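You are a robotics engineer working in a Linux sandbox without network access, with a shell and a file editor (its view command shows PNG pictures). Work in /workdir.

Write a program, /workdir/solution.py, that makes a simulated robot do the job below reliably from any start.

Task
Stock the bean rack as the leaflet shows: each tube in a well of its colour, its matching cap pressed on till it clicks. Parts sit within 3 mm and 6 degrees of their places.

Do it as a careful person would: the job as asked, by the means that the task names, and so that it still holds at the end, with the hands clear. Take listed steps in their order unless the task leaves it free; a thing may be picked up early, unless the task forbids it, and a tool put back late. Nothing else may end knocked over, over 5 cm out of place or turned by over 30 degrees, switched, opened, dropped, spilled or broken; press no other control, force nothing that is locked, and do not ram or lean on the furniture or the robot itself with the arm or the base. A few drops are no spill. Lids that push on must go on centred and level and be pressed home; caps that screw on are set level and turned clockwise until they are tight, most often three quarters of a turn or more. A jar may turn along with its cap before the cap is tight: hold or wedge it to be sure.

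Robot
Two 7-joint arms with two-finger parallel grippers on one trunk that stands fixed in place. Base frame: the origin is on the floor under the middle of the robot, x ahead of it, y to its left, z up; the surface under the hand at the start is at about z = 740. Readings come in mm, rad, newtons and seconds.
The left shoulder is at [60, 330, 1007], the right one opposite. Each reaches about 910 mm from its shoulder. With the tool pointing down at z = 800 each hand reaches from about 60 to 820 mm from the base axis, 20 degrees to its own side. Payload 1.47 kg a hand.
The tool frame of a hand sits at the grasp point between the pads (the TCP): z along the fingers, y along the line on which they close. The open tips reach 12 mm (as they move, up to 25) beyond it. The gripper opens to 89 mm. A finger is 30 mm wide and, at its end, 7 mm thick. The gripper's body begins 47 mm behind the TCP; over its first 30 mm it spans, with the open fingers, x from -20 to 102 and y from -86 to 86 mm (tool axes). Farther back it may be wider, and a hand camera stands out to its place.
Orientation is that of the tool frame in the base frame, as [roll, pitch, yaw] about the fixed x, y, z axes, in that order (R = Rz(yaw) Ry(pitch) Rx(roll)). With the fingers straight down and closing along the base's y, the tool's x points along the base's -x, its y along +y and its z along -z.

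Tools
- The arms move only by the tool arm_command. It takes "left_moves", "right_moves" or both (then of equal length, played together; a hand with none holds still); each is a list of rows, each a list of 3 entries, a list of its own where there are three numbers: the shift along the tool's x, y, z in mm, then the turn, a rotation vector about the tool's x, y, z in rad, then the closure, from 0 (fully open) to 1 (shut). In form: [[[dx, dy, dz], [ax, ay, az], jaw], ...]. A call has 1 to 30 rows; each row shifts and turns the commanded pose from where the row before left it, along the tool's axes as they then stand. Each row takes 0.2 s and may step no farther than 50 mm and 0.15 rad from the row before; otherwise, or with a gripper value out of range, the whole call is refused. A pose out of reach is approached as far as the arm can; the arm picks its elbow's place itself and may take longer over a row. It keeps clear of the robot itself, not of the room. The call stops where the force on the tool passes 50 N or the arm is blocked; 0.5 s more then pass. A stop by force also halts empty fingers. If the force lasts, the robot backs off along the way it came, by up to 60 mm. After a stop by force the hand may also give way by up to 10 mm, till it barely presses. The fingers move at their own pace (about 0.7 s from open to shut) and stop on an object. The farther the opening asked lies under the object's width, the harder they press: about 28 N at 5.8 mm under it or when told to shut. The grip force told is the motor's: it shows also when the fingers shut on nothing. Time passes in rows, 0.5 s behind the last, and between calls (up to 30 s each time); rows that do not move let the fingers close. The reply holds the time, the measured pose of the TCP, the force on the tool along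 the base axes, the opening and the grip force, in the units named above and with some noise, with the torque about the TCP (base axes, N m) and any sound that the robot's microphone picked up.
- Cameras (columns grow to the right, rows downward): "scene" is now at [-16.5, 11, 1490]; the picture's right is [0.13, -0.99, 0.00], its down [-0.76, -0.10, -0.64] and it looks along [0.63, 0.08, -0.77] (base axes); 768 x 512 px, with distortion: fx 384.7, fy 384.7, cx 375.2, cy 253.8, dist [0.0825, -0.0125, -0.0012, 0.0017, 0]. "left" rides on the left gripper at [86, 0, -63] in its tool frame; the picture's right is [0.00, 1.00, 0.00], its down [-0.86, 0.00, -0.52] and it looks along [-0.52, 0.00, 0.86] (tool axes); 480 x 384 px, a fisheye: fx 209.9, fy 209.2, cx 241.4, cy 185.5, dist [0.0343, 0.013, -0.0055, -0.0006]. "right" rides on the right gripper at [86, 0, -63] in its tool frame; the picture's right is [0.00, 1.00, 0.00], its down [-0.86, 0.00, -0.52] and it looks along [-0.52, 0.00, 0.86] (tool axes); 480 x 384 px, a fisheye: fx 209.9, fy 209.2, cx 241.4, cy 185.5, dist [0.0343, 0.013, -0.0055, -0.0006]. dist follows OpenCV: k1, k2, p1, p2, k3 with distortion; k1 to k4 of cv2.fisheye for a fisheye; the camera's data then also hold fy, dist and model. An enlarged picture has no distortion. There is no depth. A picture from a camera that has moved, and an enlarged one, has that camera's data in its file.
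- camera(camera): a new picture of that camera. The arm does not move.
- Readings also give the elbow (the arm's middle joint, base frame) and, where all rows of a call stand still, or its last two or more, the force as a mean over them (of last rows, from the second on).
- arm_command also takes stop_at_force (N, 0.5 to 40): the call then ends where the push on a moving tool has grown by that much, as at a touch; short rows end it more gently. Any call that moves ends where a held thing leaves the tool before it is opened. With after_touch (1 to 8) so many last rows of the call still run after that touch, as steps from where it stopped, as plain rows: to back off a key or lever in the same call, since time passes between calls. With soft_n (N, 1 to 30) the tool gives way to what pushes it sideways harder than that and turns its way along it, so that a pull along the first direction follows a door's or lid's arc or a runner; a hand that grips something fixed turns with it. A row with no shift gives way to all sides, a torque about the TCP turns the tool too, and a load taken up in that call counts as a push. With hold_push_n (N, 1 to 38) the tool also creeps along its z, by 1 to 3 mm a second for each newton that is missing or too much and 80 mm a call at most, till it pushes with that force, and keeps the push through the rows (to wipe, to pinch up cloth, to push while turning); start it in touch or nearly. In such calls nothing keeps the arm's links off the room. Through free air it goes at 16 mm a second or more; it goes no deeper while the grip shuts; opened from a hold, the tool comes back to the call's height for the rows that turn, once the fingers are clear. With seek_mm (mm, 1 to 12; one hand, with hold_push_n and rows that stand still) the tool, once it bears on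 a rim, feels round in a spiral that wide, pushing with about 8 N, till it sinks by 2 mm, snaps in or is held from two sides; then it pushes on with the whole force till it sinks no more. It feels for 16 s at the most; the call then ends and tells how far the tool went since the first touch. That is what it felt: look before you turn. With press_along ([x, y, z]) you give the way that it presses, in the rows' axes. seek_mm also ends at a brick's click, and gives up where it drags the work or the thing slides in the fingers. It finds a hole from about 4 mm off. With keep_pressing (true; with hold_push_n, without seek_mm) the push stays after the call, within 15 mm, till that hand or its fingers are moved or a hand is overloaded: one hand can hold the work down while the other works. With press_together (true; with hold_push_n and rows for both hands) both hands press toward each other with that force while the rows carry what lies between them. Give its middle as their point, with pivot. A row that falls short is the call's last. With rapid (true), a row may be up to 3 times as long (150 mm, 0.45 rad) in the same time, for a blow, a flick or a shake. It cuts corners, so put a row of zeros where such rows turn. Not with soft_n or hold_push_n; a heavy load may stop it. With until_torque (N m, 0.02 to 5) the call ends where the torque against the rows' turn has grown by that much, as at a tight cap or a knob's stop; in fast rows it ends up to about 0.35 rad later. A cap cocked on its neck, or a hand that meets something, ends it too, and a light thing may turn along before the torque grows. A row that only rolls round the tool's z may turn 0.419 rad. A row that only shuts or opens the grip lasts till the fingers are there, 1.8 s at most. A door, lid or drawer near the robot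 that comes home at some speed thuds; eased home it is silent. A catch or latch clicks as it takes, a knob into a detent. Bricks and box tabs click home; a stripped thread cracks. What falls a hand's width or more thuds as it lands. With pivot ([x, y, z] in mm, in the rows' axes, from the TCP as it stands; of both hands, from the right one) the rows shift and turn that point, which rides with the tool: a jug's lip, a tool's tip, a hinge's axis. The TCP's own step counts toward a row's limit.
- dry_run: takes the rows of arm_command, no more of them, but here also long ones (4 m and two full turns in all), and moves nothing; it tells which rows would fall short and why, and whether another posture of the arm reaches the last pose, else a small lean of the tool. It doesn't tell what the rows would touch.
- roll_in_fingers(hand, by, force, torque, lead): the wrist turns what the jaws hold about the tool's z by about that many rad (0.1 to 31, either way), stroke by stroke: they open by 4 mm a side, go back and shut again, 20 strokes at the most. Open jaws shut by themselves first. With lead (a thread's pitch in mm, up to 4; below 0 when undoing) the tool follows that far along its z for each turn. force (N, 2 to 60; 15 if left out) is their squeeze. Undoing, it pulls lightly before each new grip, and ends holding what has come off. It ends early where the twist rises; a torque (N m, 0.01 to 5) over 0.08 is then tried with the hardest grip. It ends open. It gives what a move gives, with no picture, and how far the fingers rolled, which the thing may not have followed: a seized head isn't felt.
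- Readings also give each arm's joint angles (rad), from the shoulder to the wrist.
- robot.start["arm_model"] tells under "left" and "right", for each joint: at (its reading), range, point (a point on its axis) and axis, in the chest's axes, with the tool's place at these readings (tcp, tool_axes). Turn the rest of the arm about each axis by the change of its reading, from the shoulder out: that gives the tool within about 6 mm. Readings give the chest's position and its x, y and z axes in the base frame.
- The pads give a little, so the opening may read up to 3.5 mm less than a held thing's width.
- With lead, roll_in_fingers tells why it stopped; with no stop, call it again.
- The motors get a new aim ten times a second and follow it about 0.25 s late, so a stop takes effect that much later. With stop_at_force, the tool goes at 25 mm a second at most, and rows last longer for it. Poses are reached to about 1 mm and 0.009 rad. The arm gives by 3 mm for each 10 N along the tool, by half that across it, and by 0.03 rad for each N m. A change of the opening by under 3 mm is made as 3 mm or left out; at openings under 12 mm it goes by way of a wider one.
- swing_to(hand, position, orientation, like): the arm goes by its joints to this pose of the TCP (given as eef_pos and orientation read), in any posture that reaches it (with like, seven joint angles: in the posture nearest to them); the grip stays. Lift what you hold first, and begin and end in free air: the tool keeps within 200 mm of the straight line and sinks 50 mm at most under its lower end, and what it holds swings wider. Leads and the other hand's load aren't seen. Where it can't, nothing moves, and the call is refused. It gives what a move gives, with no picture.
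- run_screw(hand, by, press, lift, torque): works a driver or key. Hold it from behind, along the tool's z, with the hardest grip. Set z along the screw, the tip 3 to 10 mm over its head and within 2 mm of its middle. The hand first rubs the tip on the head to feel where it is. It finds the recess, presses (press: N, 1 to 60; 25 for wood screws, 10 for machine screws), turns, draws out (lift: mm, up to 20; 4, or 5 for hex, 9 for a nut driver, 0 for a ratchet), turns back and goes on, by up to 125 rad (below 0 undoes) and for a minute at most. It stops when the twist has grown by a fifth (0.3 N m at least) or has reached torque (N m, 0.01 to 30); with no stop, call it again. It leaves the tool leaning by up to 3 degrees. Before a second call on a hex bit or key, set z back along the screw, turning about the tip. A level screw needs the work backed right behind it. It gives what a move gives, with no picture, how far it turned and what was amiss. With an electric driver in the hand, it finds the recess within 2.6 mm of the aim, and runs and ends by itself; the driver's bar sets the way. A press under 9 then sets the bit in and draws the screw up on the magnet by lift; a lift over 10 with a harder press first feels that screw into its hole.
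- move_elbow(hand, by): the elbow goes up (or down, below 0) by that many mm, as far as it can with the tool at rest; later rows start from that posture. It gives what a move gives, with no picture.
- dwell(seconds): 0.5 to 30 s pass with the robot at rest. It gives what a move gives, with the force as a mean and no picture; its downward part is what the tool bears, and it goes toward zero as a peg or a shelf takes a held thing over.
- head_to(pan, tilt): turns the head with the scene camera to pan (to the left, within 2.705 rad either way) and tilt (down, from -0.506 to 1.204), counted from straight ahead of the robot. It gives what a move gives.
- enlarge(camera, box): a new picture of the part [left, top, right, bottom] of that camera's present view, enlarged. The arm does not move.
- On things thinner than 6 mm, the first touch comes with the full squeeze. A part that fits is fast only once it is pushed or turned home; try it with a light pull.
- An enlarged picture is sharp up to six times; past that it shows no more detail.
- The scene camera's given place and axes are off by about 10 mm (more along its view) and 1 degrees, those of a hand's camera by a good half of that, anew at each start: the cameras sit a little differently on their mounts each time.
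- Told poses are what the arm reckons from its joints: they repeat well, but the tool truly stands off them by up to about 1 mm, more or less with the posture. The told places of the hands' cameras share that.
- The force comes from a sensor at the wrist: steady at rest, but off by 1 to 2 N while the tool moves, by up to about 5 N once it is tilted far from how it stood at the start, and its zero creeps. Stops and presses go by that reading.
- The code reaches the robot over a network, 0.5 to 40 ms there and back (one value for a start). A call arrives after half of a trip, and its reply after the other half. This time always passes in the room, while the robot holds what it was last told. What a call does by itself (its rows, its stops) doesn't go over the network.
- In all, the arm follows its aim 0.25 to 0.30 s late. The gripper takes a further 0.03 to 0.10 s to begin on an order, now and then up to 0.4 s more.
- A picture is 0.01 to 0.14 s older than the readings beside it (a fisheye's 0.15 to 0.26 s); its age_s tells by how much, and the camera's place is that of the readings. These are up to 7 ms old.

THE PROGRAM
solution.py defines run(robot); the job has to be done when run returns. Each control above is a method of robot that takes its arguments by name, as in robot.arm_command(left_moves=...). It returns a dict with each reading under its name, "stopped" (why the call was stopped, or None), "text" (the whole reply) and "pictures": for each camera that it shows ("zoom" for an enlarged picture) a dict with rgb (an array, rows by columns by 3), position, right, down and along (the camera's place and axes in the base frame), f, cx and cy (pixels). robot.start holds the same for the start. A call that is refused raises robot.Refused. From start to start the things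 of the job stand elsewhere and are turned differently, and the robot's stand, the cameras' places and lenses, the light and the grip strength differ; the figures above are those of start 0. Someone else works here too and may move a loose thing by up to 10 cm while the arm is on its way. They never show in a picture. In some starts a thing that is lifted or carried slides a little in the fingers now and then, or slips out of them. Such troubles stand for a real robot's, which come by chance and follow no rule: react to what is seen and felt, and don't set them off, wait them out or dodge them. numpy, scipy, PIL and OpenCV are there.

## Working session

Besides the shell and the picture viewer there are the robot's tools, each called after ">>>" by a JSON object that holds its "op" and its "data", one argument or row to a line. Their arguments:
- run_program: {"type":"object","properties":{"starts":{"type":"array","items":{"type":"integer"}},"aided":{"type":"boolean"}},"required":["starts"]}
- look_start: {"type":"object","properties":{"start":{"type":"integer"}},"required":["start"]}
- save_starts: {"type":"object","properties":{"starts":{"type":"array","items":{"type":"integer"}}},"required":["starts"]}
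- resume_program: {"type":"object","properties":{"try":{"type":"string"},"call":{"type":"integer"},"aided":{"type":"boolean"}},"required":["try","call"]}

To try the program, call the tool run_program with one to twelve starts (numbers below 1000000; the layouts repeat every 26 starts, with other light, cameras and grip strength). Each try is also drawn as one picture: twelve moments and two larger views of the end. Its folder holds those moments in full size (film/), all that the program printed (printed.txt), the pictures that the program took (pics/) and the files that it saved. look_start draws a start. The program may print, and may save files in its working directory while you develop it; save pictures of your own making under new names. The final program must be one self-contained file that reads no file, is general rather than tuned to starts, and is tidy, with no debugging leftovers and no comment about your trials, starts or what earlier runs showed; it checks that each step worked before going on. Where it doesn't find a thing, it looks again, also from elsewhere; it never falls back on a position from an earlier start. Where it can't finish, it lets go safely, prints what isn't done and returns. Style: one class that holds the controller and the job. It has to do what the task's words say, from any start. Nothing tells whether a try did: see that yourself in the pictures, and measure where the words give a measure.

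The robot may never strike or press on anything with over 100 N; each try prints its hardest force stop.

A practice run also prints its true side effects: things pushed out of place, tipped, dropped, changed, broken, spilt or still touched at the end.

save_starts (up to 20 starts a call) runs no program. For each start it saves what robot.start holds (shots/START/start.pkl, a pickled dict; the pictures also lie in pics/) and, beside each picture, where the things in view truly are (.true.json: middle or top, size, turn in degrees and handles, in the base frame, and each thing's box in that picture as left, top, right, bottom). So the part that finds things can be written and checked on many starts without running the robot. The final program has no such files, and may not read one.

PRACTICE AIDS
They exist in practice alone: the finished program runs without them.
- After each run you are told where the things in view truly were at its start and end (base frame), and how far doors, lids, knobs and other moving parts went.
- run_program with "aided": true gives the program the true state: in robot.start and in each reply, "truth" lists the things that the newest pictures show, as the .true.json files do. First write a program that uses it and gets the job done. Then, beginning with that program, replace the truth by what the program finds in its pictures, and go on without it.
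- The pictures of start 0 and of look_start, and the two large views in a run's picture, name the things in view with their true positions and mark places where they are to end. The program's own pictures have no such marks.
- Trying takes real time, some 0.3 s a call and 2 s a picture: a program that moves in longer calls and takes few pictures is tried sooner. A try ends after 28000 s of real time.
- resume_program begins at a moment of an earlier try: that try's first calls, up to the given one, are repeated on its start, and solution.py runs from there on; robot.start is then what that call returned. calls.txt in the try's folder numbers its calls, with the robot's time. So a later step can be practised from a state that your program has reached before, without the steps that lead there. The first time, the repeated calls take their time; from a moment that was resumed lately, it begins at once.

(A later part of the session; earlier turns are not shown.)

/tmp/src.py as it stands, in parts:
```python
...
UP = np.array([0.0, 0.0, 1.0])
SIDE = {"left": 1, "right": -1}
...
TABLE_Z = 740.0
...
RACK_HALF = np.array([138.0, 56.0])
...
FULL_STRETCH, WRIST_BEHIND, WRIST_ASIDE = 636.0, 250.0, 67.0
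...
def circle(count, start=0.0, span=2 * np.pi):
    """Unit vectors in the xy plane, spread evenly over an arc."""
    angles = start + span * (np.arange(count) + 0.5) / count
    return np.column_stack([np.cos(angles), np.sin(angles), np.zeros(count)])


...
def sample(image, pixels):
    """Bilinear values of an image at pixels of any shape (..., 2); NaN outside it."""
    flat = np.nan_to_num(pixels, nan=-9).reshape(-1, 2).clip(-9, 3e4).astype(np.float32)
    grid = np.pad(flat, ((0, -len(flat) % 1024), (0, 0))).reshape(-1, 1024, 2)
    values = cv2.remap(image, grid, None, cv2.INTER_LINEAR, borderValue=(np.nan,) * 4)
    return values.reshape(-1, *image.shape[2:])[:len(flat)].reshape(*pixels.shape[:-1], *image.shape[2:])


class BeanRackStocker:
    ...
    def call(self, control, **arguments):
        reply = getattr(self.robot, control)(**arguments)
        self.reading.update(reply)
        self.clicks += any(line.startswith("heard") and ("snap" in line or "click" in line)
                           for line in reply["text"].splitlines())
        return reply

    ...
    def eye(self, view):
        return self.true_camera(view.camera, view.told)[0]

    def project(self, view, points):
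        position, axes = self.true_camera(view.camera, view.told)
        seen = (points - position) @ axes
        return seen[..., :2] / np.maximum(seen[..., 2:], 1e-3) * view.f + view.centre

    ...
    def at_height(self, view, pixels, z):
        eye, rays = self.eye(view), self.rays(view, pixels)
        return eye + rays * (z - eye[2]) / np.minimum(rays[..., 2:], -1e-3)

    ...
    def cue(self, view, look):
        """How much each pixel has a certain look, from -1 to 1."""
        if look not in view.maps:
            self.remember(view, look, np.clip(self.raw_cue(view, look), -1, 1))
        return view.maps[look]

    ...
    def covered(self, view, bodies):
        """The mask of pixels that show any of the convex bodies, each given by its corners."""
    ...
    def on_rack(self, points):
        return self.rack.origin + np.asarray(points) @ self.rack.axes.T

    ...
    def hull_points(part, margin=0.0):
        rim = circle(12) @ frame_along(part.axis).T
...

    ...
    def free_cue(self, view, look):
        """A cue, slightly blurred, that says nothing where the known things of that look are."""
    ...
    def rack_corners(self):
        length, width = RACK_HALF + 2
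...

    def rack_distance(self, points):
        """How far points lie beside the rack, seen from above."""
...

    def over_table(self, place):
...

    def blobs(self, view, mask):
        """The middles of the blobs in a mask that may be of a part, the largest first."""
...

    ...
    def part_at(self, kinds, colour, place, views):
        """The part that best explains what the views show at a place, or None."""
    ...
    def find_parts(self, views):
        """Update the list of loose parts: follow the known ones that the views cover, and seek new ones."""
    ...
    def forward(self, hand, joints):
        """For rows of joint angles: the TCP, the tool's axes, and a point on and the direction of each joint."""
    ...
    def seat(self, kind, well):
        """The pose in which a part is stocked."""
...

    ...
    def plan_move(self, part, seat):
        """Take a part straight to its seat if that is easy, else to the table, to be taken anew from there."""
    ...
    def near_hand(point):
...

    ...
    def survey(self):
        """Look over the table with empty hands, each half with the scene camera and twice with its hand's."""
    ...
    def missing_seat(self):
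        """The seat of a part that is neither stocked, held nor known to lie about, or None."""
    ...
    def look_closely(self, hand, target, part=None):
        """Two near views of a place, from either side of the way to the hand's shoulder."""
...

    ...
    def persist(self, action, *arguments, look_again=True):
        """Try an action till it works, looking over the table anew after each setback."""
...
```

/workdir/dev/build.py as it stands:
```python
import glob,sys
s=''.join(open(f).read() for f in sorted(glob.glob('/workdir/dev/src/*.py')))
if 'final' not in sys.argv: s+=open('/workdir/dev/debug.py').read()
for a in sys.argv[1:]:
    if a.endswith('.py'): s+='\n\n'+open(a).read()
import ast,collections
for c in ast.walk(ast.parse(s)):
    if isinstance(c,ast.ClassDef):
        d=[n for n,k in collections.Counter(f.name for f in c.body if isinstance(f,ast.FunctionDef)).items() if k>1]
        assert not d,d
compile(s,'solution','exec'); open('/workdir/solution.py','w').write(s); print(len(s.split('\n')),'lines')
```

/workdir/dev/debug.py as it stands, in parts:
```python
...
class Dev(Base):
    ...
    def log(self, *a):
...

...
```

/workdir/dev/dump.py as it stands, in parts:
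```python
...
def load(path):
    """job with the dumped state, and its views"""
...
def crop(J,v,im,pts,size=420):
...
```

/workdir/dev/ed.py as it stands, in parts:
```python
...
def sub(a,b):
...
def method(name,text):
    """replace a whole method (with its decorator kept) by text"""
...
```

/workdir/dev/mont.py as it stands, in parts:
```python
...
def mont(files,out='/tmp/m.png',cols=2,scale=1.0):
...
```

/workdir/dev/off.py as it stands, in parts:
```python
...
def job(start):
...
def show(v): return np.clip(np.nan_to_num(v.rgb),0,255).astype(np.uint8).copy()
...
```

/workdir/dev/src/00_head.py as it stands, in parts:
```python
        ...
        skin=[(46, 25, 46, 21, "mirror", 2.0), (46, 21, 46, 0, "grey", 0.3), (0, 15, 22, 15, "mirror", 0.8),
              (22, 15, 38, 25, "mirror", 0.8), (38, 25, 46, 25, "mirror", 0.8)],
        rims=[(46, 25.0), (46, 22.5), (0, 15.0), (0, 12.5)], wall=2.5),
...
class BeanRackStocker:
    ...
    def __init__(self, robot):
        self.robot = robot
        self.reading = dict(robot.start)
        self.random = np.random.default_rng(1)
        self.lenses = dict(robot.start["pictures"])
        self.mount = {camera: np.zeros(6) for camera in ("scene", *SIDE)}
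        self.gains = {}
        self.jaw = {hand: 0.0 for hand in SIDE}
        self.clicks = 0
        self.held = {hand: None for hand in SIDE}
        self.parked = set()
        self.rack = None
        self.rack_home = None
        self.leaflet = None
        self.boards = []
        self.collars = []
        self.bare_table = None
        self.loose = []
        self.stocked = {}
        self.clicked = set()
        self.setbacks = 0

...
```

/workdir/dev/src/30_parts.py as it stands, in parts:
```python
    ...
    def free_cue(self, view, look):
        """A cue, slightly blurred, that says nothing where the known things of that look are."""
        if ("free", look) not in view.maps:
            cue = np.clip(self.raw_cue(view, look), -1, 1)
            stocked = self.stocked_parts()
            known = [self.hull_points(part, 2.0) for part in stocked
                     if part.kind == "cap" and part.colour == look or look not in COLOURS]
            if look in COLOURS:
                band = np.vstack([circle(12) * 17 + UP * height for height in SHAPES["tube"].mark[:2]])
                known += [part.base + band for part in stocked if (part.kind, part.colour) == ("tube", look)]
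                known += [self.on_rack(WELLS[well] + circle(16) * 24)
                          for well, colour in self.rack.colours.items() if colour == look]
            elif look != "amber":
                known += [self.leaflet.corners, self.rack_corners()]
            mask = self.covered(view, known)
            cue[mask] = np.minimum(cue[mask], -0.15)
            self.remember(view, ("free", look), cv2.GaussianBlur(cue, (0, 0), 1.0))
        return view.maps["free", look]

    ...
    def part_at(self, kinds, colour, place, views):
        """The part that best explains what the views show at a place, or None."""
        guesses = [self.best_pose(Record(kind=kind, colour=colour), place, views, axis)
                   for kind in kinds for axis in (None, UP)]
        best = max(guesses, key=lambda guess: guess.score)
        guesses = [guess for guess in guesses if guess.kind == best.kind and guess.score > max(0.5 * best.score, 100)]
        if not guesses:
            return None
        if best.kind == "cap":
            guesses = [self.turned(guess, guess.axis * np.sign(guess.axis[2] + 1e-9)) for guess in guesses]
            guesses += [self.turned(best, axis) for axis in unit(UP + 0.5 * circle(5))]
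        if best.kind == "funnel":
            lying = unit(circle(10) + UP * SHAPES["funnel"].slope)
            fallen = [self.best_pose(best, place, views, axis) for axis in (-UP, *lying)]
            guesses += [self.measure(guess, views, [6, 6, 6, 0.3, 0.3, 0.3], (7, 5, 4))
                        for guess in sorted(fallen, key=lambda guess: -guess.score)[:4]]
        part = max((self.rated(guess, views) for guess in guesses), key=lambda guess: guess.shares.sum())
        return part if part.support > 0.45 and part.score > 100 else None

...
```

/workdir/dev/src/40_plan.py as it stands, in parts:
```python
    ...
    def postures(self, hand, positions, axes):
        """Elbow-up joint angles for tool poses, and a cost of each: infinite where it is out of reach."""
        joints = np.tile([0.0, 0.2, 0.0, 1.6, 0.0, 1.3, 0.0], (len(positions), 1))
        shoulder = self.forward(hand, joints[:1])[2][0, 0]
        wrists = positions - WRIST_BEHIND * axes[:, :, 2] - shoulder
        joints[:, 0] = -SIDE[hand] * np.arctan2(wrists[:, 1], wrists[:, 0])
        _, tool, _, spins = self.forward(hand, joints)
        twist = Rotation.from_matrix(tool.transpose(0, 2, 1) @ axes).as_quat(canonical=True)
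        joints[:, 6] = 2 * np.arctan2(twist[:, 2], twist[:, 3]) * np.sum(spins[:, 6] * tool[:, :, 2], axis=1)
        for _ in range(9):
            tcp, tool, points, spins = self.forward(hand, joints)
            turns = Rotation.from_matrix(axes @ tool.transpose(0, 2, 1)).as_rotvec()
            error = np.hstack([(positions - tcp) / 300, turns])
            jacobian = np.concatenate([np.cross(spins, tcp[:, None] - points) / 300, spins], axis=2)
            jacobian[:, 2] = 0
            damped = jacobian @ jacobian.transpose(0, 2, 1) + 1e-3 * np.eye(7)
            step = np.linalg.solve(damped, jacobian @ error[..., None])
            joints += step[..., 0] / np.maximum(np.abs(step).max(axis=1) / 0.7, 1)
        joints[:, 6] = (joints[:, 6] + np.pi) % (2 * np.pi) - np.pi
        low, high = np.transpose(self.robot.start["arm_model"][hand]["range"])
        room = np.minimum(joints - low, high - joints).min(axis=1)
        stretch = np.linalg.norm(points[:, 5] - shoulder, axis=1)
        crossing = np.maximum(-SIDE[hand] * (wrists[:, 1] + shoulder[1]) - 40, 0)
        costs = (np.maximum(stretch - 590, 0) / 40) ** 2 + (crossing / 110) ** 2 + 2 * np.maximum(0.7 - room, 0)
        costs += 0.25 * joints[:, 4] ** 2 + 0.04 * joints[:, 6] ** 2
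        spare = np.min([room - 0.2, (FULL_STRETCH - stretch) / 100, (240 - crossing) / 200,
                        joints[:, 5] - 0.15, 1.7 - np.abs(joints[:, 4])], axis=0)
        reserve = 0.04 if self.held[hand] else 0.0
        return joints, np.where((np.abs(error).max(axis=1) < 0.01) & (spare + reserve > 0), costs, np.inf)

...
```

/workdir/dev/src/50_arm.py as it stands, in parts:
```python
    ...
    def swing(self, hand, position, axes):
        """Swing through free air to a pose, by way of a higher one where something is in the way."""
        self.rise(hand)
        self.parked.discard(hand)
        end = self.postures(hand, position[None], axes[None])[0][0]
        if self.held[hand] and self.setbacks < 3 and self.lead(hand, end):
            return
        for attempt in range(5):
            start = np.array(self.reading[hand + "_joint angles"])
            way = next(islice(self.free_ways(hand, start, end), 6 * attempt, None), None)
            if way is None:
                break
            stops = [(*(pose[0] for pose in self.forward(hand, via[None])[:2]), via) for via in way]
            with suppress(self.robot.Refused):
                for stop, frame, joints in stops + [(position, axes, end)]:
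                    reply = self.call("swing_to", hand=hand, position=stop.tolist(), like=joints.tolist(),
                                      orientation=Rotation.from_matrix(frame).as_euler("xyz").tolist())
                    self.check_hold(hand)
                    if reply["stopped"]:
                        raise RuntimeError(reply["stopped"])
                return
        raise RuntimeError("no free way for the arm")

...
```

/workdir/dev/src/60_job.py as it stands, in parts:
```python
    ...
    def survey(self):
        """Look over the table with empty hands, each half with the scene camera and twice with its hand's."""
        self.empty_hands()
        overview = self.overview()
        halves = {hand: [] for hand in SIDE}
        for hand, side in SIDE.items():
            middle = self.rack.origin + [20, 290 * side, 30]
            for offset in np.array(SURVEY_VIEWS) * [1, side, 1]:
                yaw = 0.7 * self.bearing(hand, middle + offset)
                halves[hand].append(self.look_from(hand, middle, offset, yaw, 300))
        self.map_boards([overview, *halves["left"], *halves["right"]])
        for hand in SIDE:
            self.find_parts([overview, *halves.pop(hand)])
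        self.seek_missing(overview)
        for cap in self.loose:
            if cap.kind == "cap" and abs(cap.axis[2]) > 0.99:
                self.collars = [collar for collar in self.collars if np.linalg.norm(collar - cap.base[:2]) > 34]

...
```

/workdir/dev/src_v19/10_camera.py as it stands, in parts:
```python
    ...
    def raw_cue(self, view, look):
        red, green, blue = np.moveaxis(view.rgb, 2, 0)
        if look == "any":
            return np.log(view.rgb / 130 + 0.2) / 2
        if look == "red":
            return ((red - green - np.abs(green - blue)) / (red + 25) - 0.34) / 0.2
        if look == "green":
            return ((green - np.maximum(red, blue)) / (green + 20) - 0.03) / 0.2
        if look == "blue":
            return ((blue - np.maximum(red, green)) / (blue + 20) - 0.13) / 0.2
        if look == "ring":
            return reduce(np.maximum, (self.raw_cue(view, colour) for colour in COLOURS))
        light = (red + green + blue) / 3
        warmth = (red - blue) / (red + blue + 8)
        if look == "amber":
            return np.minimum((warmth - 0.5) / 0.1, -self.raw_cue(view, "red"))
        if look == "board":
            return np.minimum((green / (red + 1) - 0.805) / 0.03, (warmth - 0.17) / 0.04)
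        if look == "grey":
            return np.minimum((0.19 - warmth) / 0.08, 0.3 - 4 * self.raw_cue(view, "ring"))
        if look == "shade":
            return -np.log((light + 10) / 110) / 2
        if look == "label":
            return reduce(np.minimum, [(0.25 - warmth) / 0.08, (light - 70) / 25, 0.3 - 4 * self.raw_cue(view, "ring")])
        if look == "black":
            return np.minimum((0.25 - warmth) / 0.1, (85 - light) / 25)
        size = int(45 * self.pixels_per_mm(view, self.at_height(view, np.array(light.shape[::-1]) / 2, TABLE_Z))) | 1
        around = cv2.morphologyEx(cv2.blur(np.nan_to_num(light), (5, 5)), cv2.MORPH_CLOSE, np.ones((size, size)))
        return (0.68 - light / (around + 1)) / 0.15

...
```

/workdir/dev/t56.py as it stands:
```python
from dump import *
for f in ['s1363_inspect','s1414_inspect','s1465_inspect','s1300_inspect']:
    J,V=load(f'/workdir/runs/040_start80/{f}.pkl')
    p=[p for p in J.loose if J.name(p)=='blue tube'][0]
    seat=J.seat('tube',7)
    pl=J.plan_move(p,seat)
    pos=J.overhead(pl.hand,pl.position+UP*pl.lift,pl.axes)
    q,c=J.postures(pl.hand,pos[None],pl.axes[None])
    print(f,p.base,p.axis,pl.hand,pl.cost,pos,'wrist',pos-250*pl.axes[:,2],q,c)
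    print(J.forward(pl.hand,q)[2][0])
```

View /tmp/m.png

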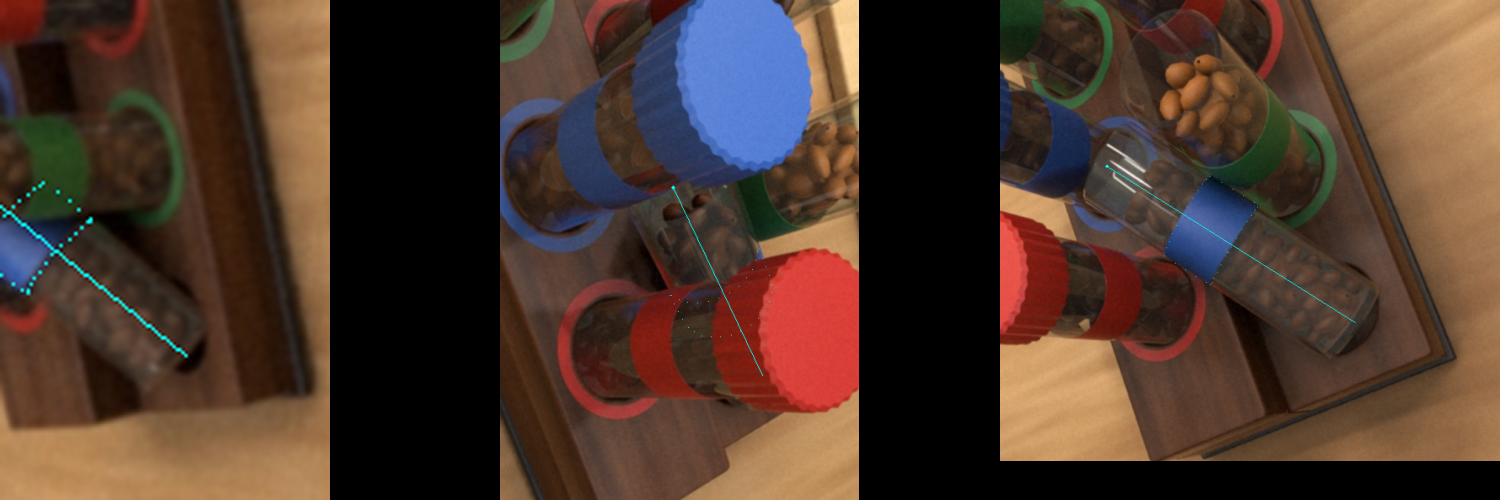

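```bash
cd /workdir/dev; cat > t58.py <<'E'
from dump import *
J,V=load(f'/workdir/runs/040_start90/s1903_overview.pkl')
v=V[0]; c=np.array([509,64,763.])
im=show(v)
m=J.free_cue(v,'grey')>0
im2=im.copy(); im2[m]=(255,0,255)
b=J.blobs(v,m)
for i,p in enumerate(b):
    s=J.at_height(v,p,760); print(i,p,s,J.over_table(s))
    cv2.putText(im2,str(i),tuple(p.astype(int)),0,0.8,(0,255,255),2)
k=1400/im.shape[1]
a=cv2.resize(im2,None,fx=k,fy=k,interpolation=cv2.INTER_AREA)
cr=crop(J,v,im,c+np.vstack([np.eye(3),-np.eye(3)])*110,380)
a[:cr.shape[0],:cr.shape[1]]=cr
mont([a],cols=1)
E
python3 t58.py
```

```text
0 [1218.82  947.09] [196.59 -63.51 760.  ] True
1 [ 58.92 666.51] [387.73 701.48 760.  ] True
2 [1483.1   876.32] [ 233.3 -223.6  760. ] True
3 [820.61 956.08] [195.92 164.11 760.  ] True
4 [2037.97  671.33] [ 359.81 -623.3   760.  ] True
5 [2228.88  512.08] [ 485.11 -831.5   760.  ] False
6 [1017.6   485.12] [526.28  64.36 760.  ] True
7 [ 34.05 893.72] [238.98 633.05 760.  ] True
8 [1260.67  194.19] [ 859.23 -150.55  760.  ] True
9 [1008.25  200.83] [854.1   85.58 760.  ] True
10 [583.72 905.72] [226.19 306.96 760.  ] True
11 [951.88 201.98] [853.44 138.   760.  ] True
12 [176.55 636.46] [409.08 633.84 760.  ] True
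13 [ 42.87 993.48] [184.22 596.9  760.  ] False
14 [1195.91  195.86] [857.96 -89.73 760.  ] True
15 [1313.96  192.81] [ 860.28 -200.73  760.  ] True
16 [2213.29  990.17] [ 163.67 -619.45  760.  ] False
17 [118.67 721.34] [347.44 640.61 760.  ] True
18 [1557.03  949.7 ] [ 191.63 -257.02  760.  ] True
```

View /tmp/m.png

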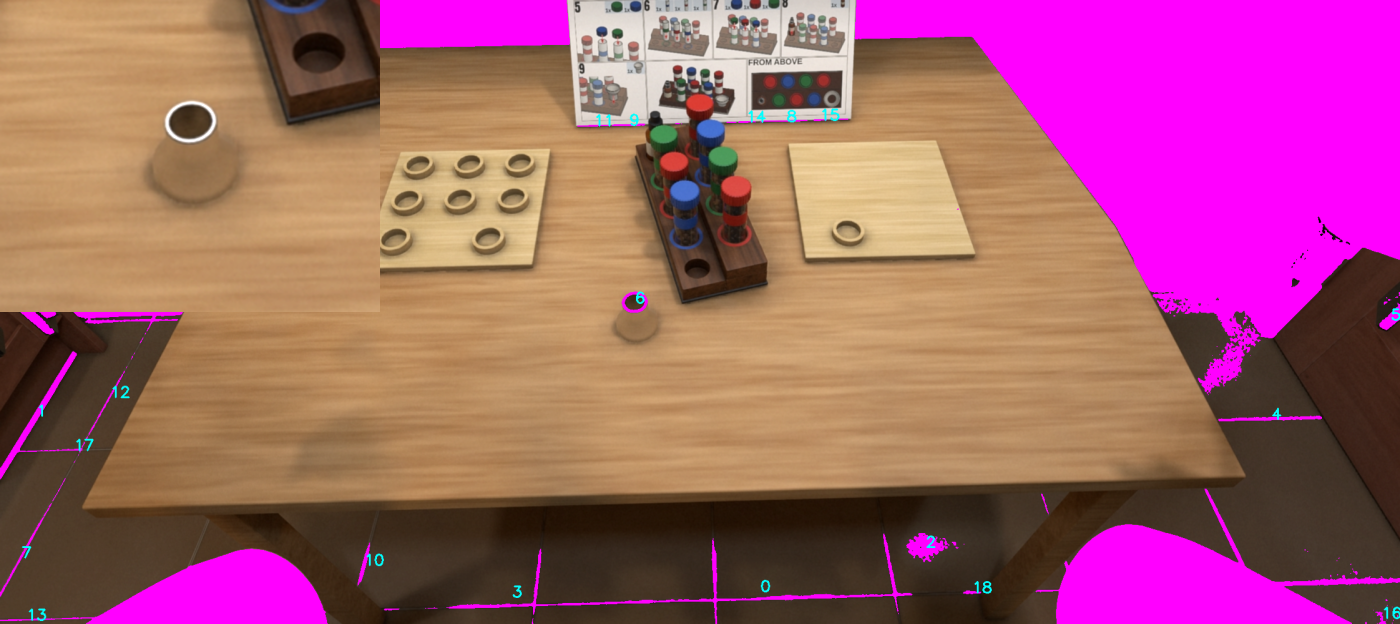

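```bash
cd /workdir/dev; cat src/20_scene.py | sed -n 130,199p; cat ed.py; cat drops2.py
```

```text
        """The leaflet is the pale four-sided sheet that stands on the table, leaning back."""
        light = np.nan_to_num(view.rgb.mean(axis=2)) * (self.cue(view, "grey") > 0)
        for share in (0.7, 0.6, 0.8, 0.5):
            pale = (light > share * np.percentile(light, 98)).astype(np.uint8)
            contours, _ = cv2.findContours(cv2.morphologyEx(pale, cv2.MORPH_CLOSE, np.ones((5, 5))),
                                           cv2.RETR_EXTERNAL, cv2.CHAIN_APPROX_SIMPLE)
            for contour in sorted(contours, key=cv2.contourArea, reverse=True)[:3]:
                hull = cv2.convexHull(contour).astype(np.float32)
                if len(hull) < 4:
                    continue
                quad = cv2.approxPolyN(hull, 4).reshape(4, 2)
                filled = cv2.contourArea(contour) / cv2.contourArea(quad)
                quad = quad[np.argsort(quad[:, 1])]
                top, foot = (pair[np.argsort(pair[:, 0])] for pair in (quad[:2], quad[2:]))
                foot, rays, eye = self.at_height(view, foot, TABLE_Z + 2), self.rays(view, top), self.eye(view)
                along = unit(foot[1] - foot[0])
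                normal = turn(-along * LEAFLET_LEAN) @ np.cross(along, UP)
                corners = np.vstack([foot, eye + rays * ((foot[0] - eye) @ normal / (rays @ normal))[:, None]])
                widths = np.linalg.norm(corners[1::2] - corners[::2], axis=1)
                if filled > 0.7 and np.abs(widths - LEAFLET_WIDTH).max() < 35:
                    self.leaflet = Record(corners=corners, along=along, normal=normal)
                    return
        raise RuntimeError("no leaflet in view")

    def plan_view(self, view, image, z):
        """An image of the view as it would look from above at height z: 2 mm a pixel, x down the rows."""
        x, y = np.meshgrid(np.arange(0, 1200, 2.0), np.arange(-1000, 1000, 2.0), indexing="ij")
        return sample(image, self.project(view, np.stack([x, y, np.full_like(x, z)], axis=-1)))

    @staticmethod
    def from_plan(cells):
        return np.asarray(cells, float)[..., ::-1] * 2 + [0, -1000]

    def map_boards(self, views):
        """Find the two square boards that the parts came on, and the wooden collars on them."""
        top, size = TABLE_Z + BOARD_HEIGHT, int(BOARD_SIZE / 2)
        votes = np.nan_to_num([self.plan_view(view, self.cue(view, "board"), top) for view in views], nan=-1)
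        votes = np.sort(votes, axis=0)[-2:].mean(axis=0).astype(np.float32)
        self.boards, inside = [], np.zeros(votes.shape, np.uint8)
        rows, middle, squares = slice(200, 450), int(self.rack.origin[1] + 1000) // 2, []
        for degrees in range(-45, 45):
            kernel = np.zeros((size * 3 // 2 + 1,) * 2, np.float32)
            box = cv2.boxPoints(((0, 0), (size, size), degrees))
            cv2.fillConvexPoly(kernel, np.round(16 * (box + len(kernel) // 2)).astype(np.int32), 1, shift=4)
            match = cv2.filter2D(votes, -1, kernel / kernel.sum())[rows]
            for side, columns in enumerate((slice(middle - 240, middle), slice(middle, middle + 240))):
                _, best, _, cell = cv2.minMaxLoc(match[:, columns])
                squares.append((side, best, box + cell + [columns.start, rows.start]))
        for side in (0, 1):
            _, best, box = max((square for square in squares if square[0] == side), key=lambda square: square[1])
            if best > -0.2:
                self.boards.append(self.from_plan(box))
                cv2.fillConvexPoly(inside, box.astype(np.int32), 1)
        radius = 2 * np.hypot(*np.mgrid[-14:15, -14:15])
        rim, beside = np.abs(radius - 19) < 1.3, (np.abs(radius - 14.5) < 1.3) | (np.abs(radius - 23.5) < 1.3)
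        kernel = (beside / beside.sum() - rim / rim.sum()).astype(np.float32)
        response = 0
        for view in views:
            shade = self.plan_view(view, self.cue(view, "shade"), top + COLLAR_HEIGHT)
            shade = np.nan_to_num(shade - cv2.blur(np.nan_to_num(shade), (15, 15)))
            response = response + cv2.filter2D(np.clip(shade, -0.08, 0.08), -1, kernel) / len(views)
        peaks = (response == cv2.dilate(response, np.ones((17, 17)))) & (response > 0.017) & (inside > 0)
        self.collars = list(self.from_plan(np.argwhere(peaks)[:, ::-1]))

    def map_bare_table(self, view):
        """For each spot of the plan, how far the table's wood lies bare around it."""
        red, green, blue = cv2.split(cv2.GaussianBlur(self.plan_view(view, view.rgb, TABLE_Z), (0, 0), 1.5))
        wood = (np.abs(green - 0.745 * red) < 0.07 * red) & (np.abs(blue - 0.5 * red) < 0.11 * red) & (green > 62)
        self.bare_table = 2 * cv2.distanceTransform(np.pad(wood, 1).astype(np.uint8), cv2.DIST_L2, 5)[1:-1, 1:-1]

import glob
def sub(a,b):
    fs=[f for f in glob.glob('/workdir/dev/src/*.py') if a in open(f).read()]
    assert len(fs)==1 and open(fs[0]).read().count(a)==1,(fs,a)
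    s=open(fs[0]).read(); open(fs[0],'w').write(s.replace(a,b))
def method(name,text):
    """replace a whole method (with its decorator kept) by text"""
    import re
    fs=[f for f in glob.glob('/workdir/dev/src/*.py') if f'    def {name}(' in open(f).read()]
    assert len(fs)==1,(name,fs); s=open(fs[0]).read(); a=re.search(r'^    def %s\('%name,s,re.M).start()
    m=re.search(r'\n\n+(    def |    @|    # ---|def )',s[a:]); b=a+m.start()+1 if m else len(s)
    open(fs[0],'w').write(s[:a]+text.strip('\n')+'\n'+s[b:])
TRIES = 4
class Drops(Dev):
    dropped = False
    dice = np.random.default_rng()

    def follow(self, hand, P, A):
        if not self.dropped:
            if self.dice.random() < 0.45:
                self.dropped = True
                k = int(max(self.dice.uniform(-0.15, 1) * len(P), 3))
                Dev.follow(self, hand, P[:k], A[:k])
                part = self.held_part(hand)
                self.held[hand] = None
                self.open_to(hand, self.reading[hand + '_grip_width'] + 4)
                self.call('dwell', seconds=2)
                self.log('DROP', self.name(part), part.base, 'at rack', self.within(part, self.rack.origin, self.rack.axes).base)
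                self.fresh = True
                raise RuntimeError('dropped on purpose')
        Dev.follow(self, hand, P, A)

    def overview(self):
        v = Dev.overview(self)
        for t in self.truth:
            c = np.array(t['centre'], float)
            if t['name'] in TRUE_KIND and self.stocked and self.rack_distance(c) < 30 and not any(
                    p.kind == TRUE_KIND[t['name']] and np.linalg.norm(p.base + UP * SHAPES[p.kind].height / 2 - c) < 3 for p in self.stocked_parts()):
                self.log('ONRACK', t['name'], (c - self.rack.origin) @ self.rack.axes, 'tilt', t['tilt'], c)
        return v


def run(robot):
    sys.stdout = open('out.txt', 'w', buffering=1)
    job = Drops(robot)
    job.persist(job.get_ready, look_again=False) and job.persist(job.survey, look_again=False)
    job.persist(job.draw_rack_near)
    lost = 0
    for kind, well in SEATS:
        job.dropped = False
        if kind != 'cap' or job.done('tube', well):
            ok = job.persist(job.stock, kind, well)
            job.log('RESULT', kind, well, ok, 'setbacks', job.setbacks)
            lost += not ok
            if not ok:
                job.persist(job.empty_hands)
            if lost > 1:
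                break
    job.persist(job.withdraw, look_again=False)
    job.log('END')
```

```bash
cd /workdir/dev; cp -r src src_v20; cat > /tmp/e.py <<'E'
import sys; sys.path.insert(0,'/workdir/dev')
from ed import *
sub('''              (22, 15, 38, 25, "mirror", 0.8), (38, 25, 46, 25, "mirror", 0.8)],''','''              (22, 15, 38, 25, "mirror", 0.8), (38, 25, 46, 25, "mirror", 0.8), (0, 12.5, 0, 15, "mirror", 2.0)],''')
sub('''                   for kind in kinds for axis in (None, UP)]''','''                   for kind in kinds for axis in ((None, UP, -UP) if kind == "funnel" else (None, UP))]''')
sub('''        if look == "grey":
''','''        if look == "wood":
            return np.minimum((warmth - 0.17) / 0.04, (light - 70) / 25)
        if look == "grey":
''')
method('seek_missing','''
    def hints(self, overview, look):
        """Places on the table's wood or by the rack where the overview shows a look that no known part explains."""
        explained = self.covered(overview, [self.hull_points(part, 3) for part in self.loose])
        blobs = self.blobs(overview, (self.free_cue(overview, look) > 0) & ~explained)
        for low, high in zip(*(self.at_height(overview, blobs, TABLE_Z + height) for height in (20, 55))):
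            wood = sample(self.cue(overview, "wood"), self.project(overview, low + circle(20) * 50)) > 0
            if self.rack_distance(high) < 40 or wood.mean() > 0.7 - 0.15 * self.setbacks:
                yield high if self.rack_distance(high) < 0 else low

    def seek_missing(self, overview):
        """Look closely where the overview shows the look of a missing part, and then on and round the rack."""
        visited = []
        while (seat := self.missing_seat()) and len(visited) < 4:
            hints = self.hints(overview, seat.colour or {"mister": "amber", "funnel": "grey"}[seat.kind])
            upon = self.on_rack([[-70, 0, 55], [70, 0, 55]])
            behind = self.on_rack(circle(6) * (RACK_HALF[0], RACK_HALF[1] + 40, 0) + UP * 20)
            beside = self.rack.origin + self.random.normal(size=(2, 3)) * [90, 250, 0] + UP * 20
            spots = [spot for spot in (*hints, *self.random.permutation([*upon, *behind, *beside]))
                     if all(np.linalg.norm(spot - other) > 70 for other in visited)]
            spot = next(filter(self.over_table, spots), behind[0])
            visited.append(spot)
            self.find_parts([overview, *self.look_closely(self.near_hand(spot), spot, seat)])
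''')
sub('''        self.parked = set()
        self.rack = None''','''        self.parked = set()
        self.barred = {hand: [] for hand in SIDE}
        self.rack = None''')
sub('''        raise RuntimeError("no free way for the arm")''','''        self.barred[hand].append(end)
        raise RuntimeError("no free way for the arm")''')
sub('''        costs += 0.25 * joints[:, 4] ** 2 + 0.04 * joints[:, 6] ** 2
        spare = np.min([room - 0.2, (FULL_STRETCH - stretch) / 100, (240 - crossing) / 200,
''','''        costs += 0.25 * joints[:, 4] ** 2 + 0.04 * joints[:, 6] ** 2
        costs += sum(6 * (np.abs(joints - barred).max(axis=1) < 0.3) for barred in self.barred[hand])
        apart = np.linalg.norm(points[:, 6] - shoulder * [1, -1, 1], axis=1)
        spare = np.min([room - 0.2, (FULL_STRETCH - stretch) / 100, (240 - crossing) / 200, (apart - 225) / 200,
''')
E
python3 /tmp/e.py
cat > t57.py <<'E'
from dump import *
J=job(0); out=[]
for f in sorted(glob.glob('/workdir/runs/0[34]*/s*_held.pkl')+glob.glob('/workdir/runs/0[34]*/s*_sight.pkl')):
    st,vs=pickle.load(open(f,'rb')); J.reading=st['reading']; h=vs[-1]['camera']
    if h not in SIDE: continue
    P=J.forward(h,np.array([J.reading[h+'_joint angles']]))[2][0]
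    out.append((round(np.linalg.norm(P[6]-P[0]*[1,-1,1])),f[14:],h,P[6].round()))
out.sort(key=lambda o:o[0]); print(len(out))
for o in out[:8]: print(o)
E
python3 t57.py; python3 t56.py | grep inspect
cat > t58.py <<'E'
from dump import *
J,V=load(f'/workdir/runs/040_start90/s1903_overview.pkl')
print(list(J.hints(V[0],'grey')))
J.loose=[]
p=J.part_at(('funnel',),None,np.array([509,64,785.]),V)
print(p)
p=Record(kind='funnel',colour=None,base=np.array([509,64,786.]),axis=-UP,support=1)
J.loose=[p]
for i in range(4):
    pl=J.plan_move(p,J.seat('funnel',8)); print(pl and (pl.hand,pl.cost,pl.grasp,pl.goal))
    p=pl.goal; J.loose=[p]
    if p.base[2]==750: break
E
python3 t58.py
```

```text
2584
(234, '040_start80/s0290_sight.pkl', 'right', array([ 159.,  118., 1001.]))
(258, '040_start80/s0294_sight.pkl', 'right', array([160., 117., 901.]))
(273, '040_start80/s1549_sight.pkl', 'left', array([ 226., -114.,  986.]))
(287, '040_start88/s1071_sight.pkl', 'right', array([341., 272., 995.]))
(294, '040_start86/s1248_sight.pkl', 'right', array([ 282.,  137., 1010.]))
(302, '040_start80/s1190_sight.pkl', 'right', array([ 176.,   51., 1009.]))
(302, '040_start80/s1553_sight.pkl', 'left', array([ 225., -115.,  875.]))
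(308, '040_start80/s1304_sight.pkl', 'right', array([ 179.,   46., 1010.]))
s1363_inspect [333.94  74.96 755.3 ] [-0.86  0.52 -0.  ] right 8.285427214975876 [284.33 104.92 836.95] wrist [ 133.01  196.31 1013.72] [[ 1.39  0.46  0.    1.93 -0.78  1.22  2.39]] [2.48]
s1414_inspect [333.93  74.76 755.3 ] [-0.86  0.52 -0.  ] right 8.488664230687615 [284.34 104.77 836.95] wrist [ 133.09  196.27 1013.72] [[ 1.39  0.46  0.    1.93 -0.78  1.22  2.39]] [2.48]
s1465_inspect [334.11  74.84 755.3 ] [-0.86  0.51 -0.  ] right 8.673112670078112 [284.4  104.65 836.95] wrist [ 132.79  195.55 1013.72] [[ 1.39  0.45  0.    1.93 -0.78  1.22  2.39]] [2.46]
s1300_inspect [370.5   45.77 755.3 ] [-1. -0. -0.] right 6.062752269061637 [284.54  45.38 903.35] wrist [ 107.77   44.57 1080.13] [[ 1.32 -0.08  0.    2.47 -1.09  0.88  2.11]] [0.5]
[array([526.28,  64.36, 760.  ]), array([ 859.23, -150.55,  760.  ]), array([854.1 ,  85.58, 760.  ]), array([853.44, 138.  , 760.  ]), array([ 860.28, -200.73,  760.  ])]
namespace(kind='funnel', colour=None, base=array([508.13,  62.88, 786.  ]), axis=array([-0., -0., -1.]), shares=array([0.6 , 0.51]), score=np.float64(432.2093487154218), support=np.float64(0.553030303030303))
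('right', np.float64(9.832273043105051), namespace(kind='funnel', colour=None, base=array([-7.42,  0.  , 15.85]), axis=array([0.71, 0.  , 0.71]), width=30.0, cost=np.float64(2.9456213946819494)), namespace(kind='funnel', colour=None, base=array([430.  , -22.24, 754.51]), axis=array([0.  , 0.97, 0.25])))
('left', np.float64(3.0201333585507264), namespace(kind='funnel', colour=None, base=array([29.7 ,  0.  , 39.42]), axis=array([-0.71,  0.  , -0.71]), width=50.0, cost=np.float64(0.0)), namespace(kind='funnel', colour=None, base=array([430.,   0., 740.]), axis=array([0., 0., 1.])))
('left', np.float64(3.6103319503995275), namespace(kind='funnel', colour=None, base=array([-7.29,  0.  , 60.08]), axis=array([ 0.17,  0.  , -0.98]), width=50.0, cost=np.float64(1.8151922469877908)), namespace(kind='funnel', colour=None, base=array([572.81, -11.27, 750.  ]), axis=array([0., 0., 1.])))
```

```bash
cd /workdir/dev; cat > /tmp/e.py <<'E'
import sys; sys.path.insert(0,'/workdir/dev')
from ed import *
sub('(apart - 225) / 200','(apart - 250) / 200')
sub('''                known += [self.leaflet.corners, self.rack_corners()]''','''                known += [self.leaflet.corners, self.leaflet.corners - UP * 6, self.rack_corners()]''')
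E
python3 /tmp/e.py; python3 t56.py | grep inspect; python3 t58.py | head -2
cat > res90.py <<'E'
def run(robot):
    sys.stdout = open('out.txt', 'w', buffering=1)
    start, dump, seat = (90, 's1893_fail', ('funnel', 8)) if robot.start['t'] > 2000 else (80, 's1315_fail', ('tube', 7))
    first = pickle.load(open(f'/workdir/shots/{start}/start.pkl', 'rb'))
    for k in ('pictures', 'arm_model'):
        robot.start[k] = first[k]
    job = Dev(robot)
    state, _ = pickle.load(open(f'/workdir/runs/040_start{start}/{dump}.pkl', 'rb'))
    del state['reading']
    job.__dict__.update(state)
    job.lenses["scene"] = job.call("camera", camera="scene")["pictures"]["scene"]
    job.survey()
    job.log('RESULT', job.persist(job.stock, *seat))
    job.persist(job.withdraw, look_again=False)
    job.log('END')
E
python3 build.py res90.py; ls ../shots
```

```text
s1363_inspect [333.94  74.96 755.3 ] [-0.86  0.52 -0.  ] right 10.467418394944485 [286.07 101.98 812.72] wrist [ 154.1   160.84 1016.73] [[ 1.32  0.38  0.    2.07 -0.77  0.96 -0.71]] [1.37]
s1414_inspect [333.93  74.76 755.3 ] [-0.86  0.52 -0.  ] right 10.535368923953099 [286.08 101.83 812.72] wrist [ 154.16  160.78 1016.73] [[ 1.32  0.38  0.    2.07 -0.77  0.96 -0.71]] [1.37]
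s1465_inspect [334.11  74.84 755.3 ] [-0.86  0.51 -0.  ] right 10.585048750415924 [286.16 101.72 812.72] wrist [ 154.    160.15 1016.73] [[ 1.32  0.38  0.    2.08 -0.77  0.96 -0.71]] [1.36]
s1300_inspect [370.5   45.77 755.3 ] [-1. -0. -0.] right 6.062752269061637 [284.54  45.38 903.35] wrist [ 107.77   44.57 1080.13] [[ 1.32 -0.08  0.    2.47 -1.09  0.88  2.11]] [0.5]
[array([526.28,  64.36, 760.  ])]
namespace(kind='funnel', colour=None, base=array([508.13,  62.88, 786.  ]), axis=array([-0., -0., -1.]), shares=array([0.6 , 0.51]), score=np.float64(432.2093487154218), support=np.float64(0.553030303030303))
2117 lines
0
1
10
105
11
12
2
3
4
5
6
7
8
9
```

>>> {"op": "save_starts", "data": {
  "starts": [80,90]
}}

```text
shots/80: start.pkl, pics/000_scene.true.json, pics/000_right.true.json, pics/000_left.true.json
shots/90: start.pkl, pics/000_scene.true.json, pics/000_right.true.json, pics/000_left.true.json
```

>>> {"op": "resume_program", "data": {
  "try": "040_start90",
  "call": 1893,
  "aided": true
}}

```text
start 90: the program ran to its end; ended at 2746 s after 226 calls; force stops 0; side effects: none; picture: runs/042_start90/film.png
truly, at the start (base frame, mm): tube rack middle [684.0, -11.0, 763.0], turned -166.0 degrees; bean tube middle [803.0, 128.0, 755.0], turned -1.0 degrees; bean tube middle [818.0, 483.0, 755.0], turned -1.0 degrees; bean tube middle [654.0, 349.0, 799.0], turned 158.0 degrees; bean tube middle [761.0, 269.0, 799.0], turned -49.0 degrees; bean tube middle [725.0, 415.0, 799.0], turned -50.0 degrees; bean tube middle [533.0, 336.0, 755.0], turned 89.0 degrees; bean tube middle [883.0, 346.0, 755.0], turned -89.0 degrees; dosing funnel middle [632.0, -269.0, 773.0], turned 137.0 degrees; bean mister middle [607.0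, 235.0, 796.0], turned 114.0 degrees; tube cap middle [722.0, -259.0, 758.0], turned 44.0 degrees; tube cap middle [704.0, -157.0, 758.0], turned -124.0 degrees; tube cap middle [713.0, -381.0, 755.0], turned -16.0 degrees; tube cap middle [598.0, -361.0, 755.0], turned -104.0 degrees; tube cap middle [830.0, -347.0, 755.0], turned -114.0 degrees; tube cap middle [642.0, -141.0, 755.0], turned 57.0 degrees
truly, at the end (base frame, mm): tube rack middle [684.0, -11.0, 763.0], turned -166.0 degrees; bean tube middle [677.0, 16.0, 799.0], turned -61.0 degrees; bean tube middle [717.0, -32.0, 817.0], turned 136.0 degrees; bean tube middle [665.0, -45.0, 817.0], turned 156.0 degrees; bean tube middle [769.0, -19.0, 817.0], turned -66.0 degrees; bean tube middle [729.0, 29.0, 799.0], turned -97.0 degrees; bean tube middle [613.0, -58.0, 817.0], turned -4.0 degrees; bean tube middle [625.0, 3.0, 799.0], turned -169.0 degrees; dosing funnel middle [573.0, -11.0, 773.0], turned 127.0 degrees; bean mister middle [782.0, 41.0, 796.0], turned -176.0 degrees; tube cap middle [613.0, -58.0, 862.0], turned 59.0 degrees; tube cap middle [625.0, 3.0, 844.0], turned -94.0 degrees; tube cap middle [665.0, -45.0, 862.0], turned -84.0 degrees; tube cap middle [769.0, -19.0, 862.0], turned 60.0 degrees; tube cap middle [729.0, 29.0, 844.0], turned -32.0 degrees; tube cap middle [677.0, 16.0, 844.0], turned -142.0 degrees
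```

>>> {"op": "resume_program", "data": {
  "try": "040_start80",
  "call": 1315,
  "aided": true
}}

```text
start 80: the program ran to its end; ended at 1886 s after 184 calls; force stops 0; side effects: none; picture: runs/043_start80/film.png
truly, at the start (base frame, mm): tube rack middle [544.0, 14.0, 763.0], turned 161.0 degrees; bean tube middle [635.0, 206.0, 799.0], turned -135.0 degrees; bean tube middle [783.0, 304.0, 755.0], turned 90.0 degrees; bean tube middle [732.0, 431.0, 789.0], turned 72.0 degrees; bean tube middle [574.0, 210.0, 799.0], turned -94.0 degrees; bean tube middle [517.0, 306.0, 799.0], turned -172.0 degrees; bean tube middle [598.0, 488.0, 755.0], turned -1.0 degrees; bean tube middle [639.0, 265.0, 799.0], turned 19.0 degrees; dosing funnel middle [442.0, -258.0, 763.0], turned -149.0 degrees; bean mister middle [511.0, 480.0, 755.0], turned 179.0 degrees; tube cap middle [679.0, -265.0, 758.0], turned -88.0 degrees; tube cap middle [509.0, -158.0, 756.0], turned 81.0 degrees; tube cap middle [665.0, -328.0, 758.0], turned -94.0 degrees; tube cap middle [542.0, -342.0, 758.0], turned -88.0 degrees; tube cap middle [730.0, -347.0, 755.0], turned -112.0 degrees; tube cap middle [667.0, -179.0, 758.0], turned -112.0 degrees
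truly, at the end (base frame, mm): tube rack middle [544.0, 14.0, 763.0], turned 160.0 degrees; bean tube middle [611.0, -39.0, 817.0], turned 117.0 degrees; bean tube middle [503.0, 58.0, 799.0], turned 77.0 degrees; bean tube middle [510.0, -3.0, 817.0], turned 70.0 degrees; bean tube middle [553.0, 41.0, 799.0], turned 90.0 degrees; bean tube middle [604.0, 23.0, 799.0], turned -101.0 degrees; bean tube middle [459.0, 15.0, 817.0], turned -59.0 degrees; bean tube middle [560.0, -22.0, 817.0], turned -12.0 degrees; dosing funnel middle [442.0, -258.0, 763.0], turned -149.0 degrees; bean mister middle [511.0, 480.0, 755.0], turned 179.0 degrees; tube cap middle [459.0, 15.0, 862.0], turned 75.0 degrees; tube cap middle [508.0, -158.0, 756.0], turned 81.0 degrees; tube cap middle [345.0, -56.0, 749.0], turned 164.0 degrees; tube cap middle [611.0, -39.0, 862.0], turned 106.0 degrees; tube cap middle [510.0, -3.0, 862.0], turned 139.0 degrees; tube cap middle [443.0, -97.0, 749.0], turned 94.0 degrees
```

```bash
cd /workdir/runs; grep -E "Setback|RESULT|take|FAIL|survey|!" 042_start90/out.txt 043_start80/out.txt | cut -c1-220; rm -rf */pics; cd ../dev; python3 build.py final; cp ../solution.py final_v21.py; cp -r src src_v21; awk 'length>120{print FILENAME": "FNR}' ../solution.py; python3 -m pyflakes ../solution.py 2>&1 | head; grep -n -E "print\(|open\(|truth|pickle" ../solution.py
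```

```text
042_start90/out.txt:  49 2478.4 survey 1 + 15 boards 2 9 cpu 37 rss 369
042_start90/out.txt:  62 2498.5 take right cost 9.3 lean 135 tilt 45 lift 60 base [-7.4  0.  15.8] -> [430. -22. 755.] [0.   0.97 0.25]
042_start90/out.txt:  94 2553.2 take left cost 2.8 lean -45 tilt 31 lift 39 base [29.7  0.  39.4] -> [430.   0. 740.] [0. 0. 1.]
042_start90/out.txt: 107 2575.7    ! arm_command stopped in row 3 (left hand): the held thing left the tool; the commanded pose is now the measured one []
042_start90/out.txt: 108 2576.8 FAIL funnel 8 the funnel slipped out of the fingers
042_start90/out.txt:Setback: the funnel slipped out of the fingers
042_start90/out.txt: 144 2605.2 survey 1 + 15 boards 2 9 cpu 91 rss 369
042_start90/out.txt: 157 2644.2 take left cost 3.0 lean -45 tilt 31 lift 39 base [29.7  0.  39.4] -> [ 410. -100.  740.] [0. 0. 1.]
042_start90/out.txt: 188 2695.0 take left cost 3.7 lean 10 tilt 10 lift 39 base [-7.3  0.  60.1] -> [573. -11. 750.] [0. 0. 1.]
042_start90/out.txt: 225 2742.4 RESULT True
043_start80/out.txt:  37 1670.3 survey 6 + 10 boards 2 9 cpu 44 rss 399
043_start80/out.txt:  49 1708.7 take right cost 10.3 lean 55 tilt 35 lift 39 base [-34.4   0.   46.7] -> [ 370. -170.  740.] [0. 0. 1.]
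043_start80/out.txt:  61 1724.5    ! arm_command stopped in row 3 (right hand): the held thing left the tool; the commanded pose is now the measured one []
043_start80/out.txt:  61 1724.5 FAIL tube 7 the blue tube slipped out of the fingers
043_start80/out.txt:Setback: the blue tube slipped out of the fingers
043_start80/out.txt:  98 1749.7 survey 6 + 10 boards 2 9 cpu 83 rss 411
043_start80/out.txt: 110 1788.1 take right cost 10.8 lean 55 tilt 35 lift 39 base [-34.4   0.   46.7] -> [ 370. -170.  740.] [0. 0. 1.]
043_start80/out.txt: 143 1834.1 take right cost 1.5 lean -10 tilt 10 lift 39 base [12.2  0.  91.5] -> [503.  58. 750.] [0. 0. 1.]
043_start80/out.txt: 183 1882.4 RESULT True
1925 lines
python3.13: No module named pyflakes
1907:                print("Setback:", trouble)
1920:        print("Not done: " + ", ".join(undone) if undone else "The rack is stocked.")
```

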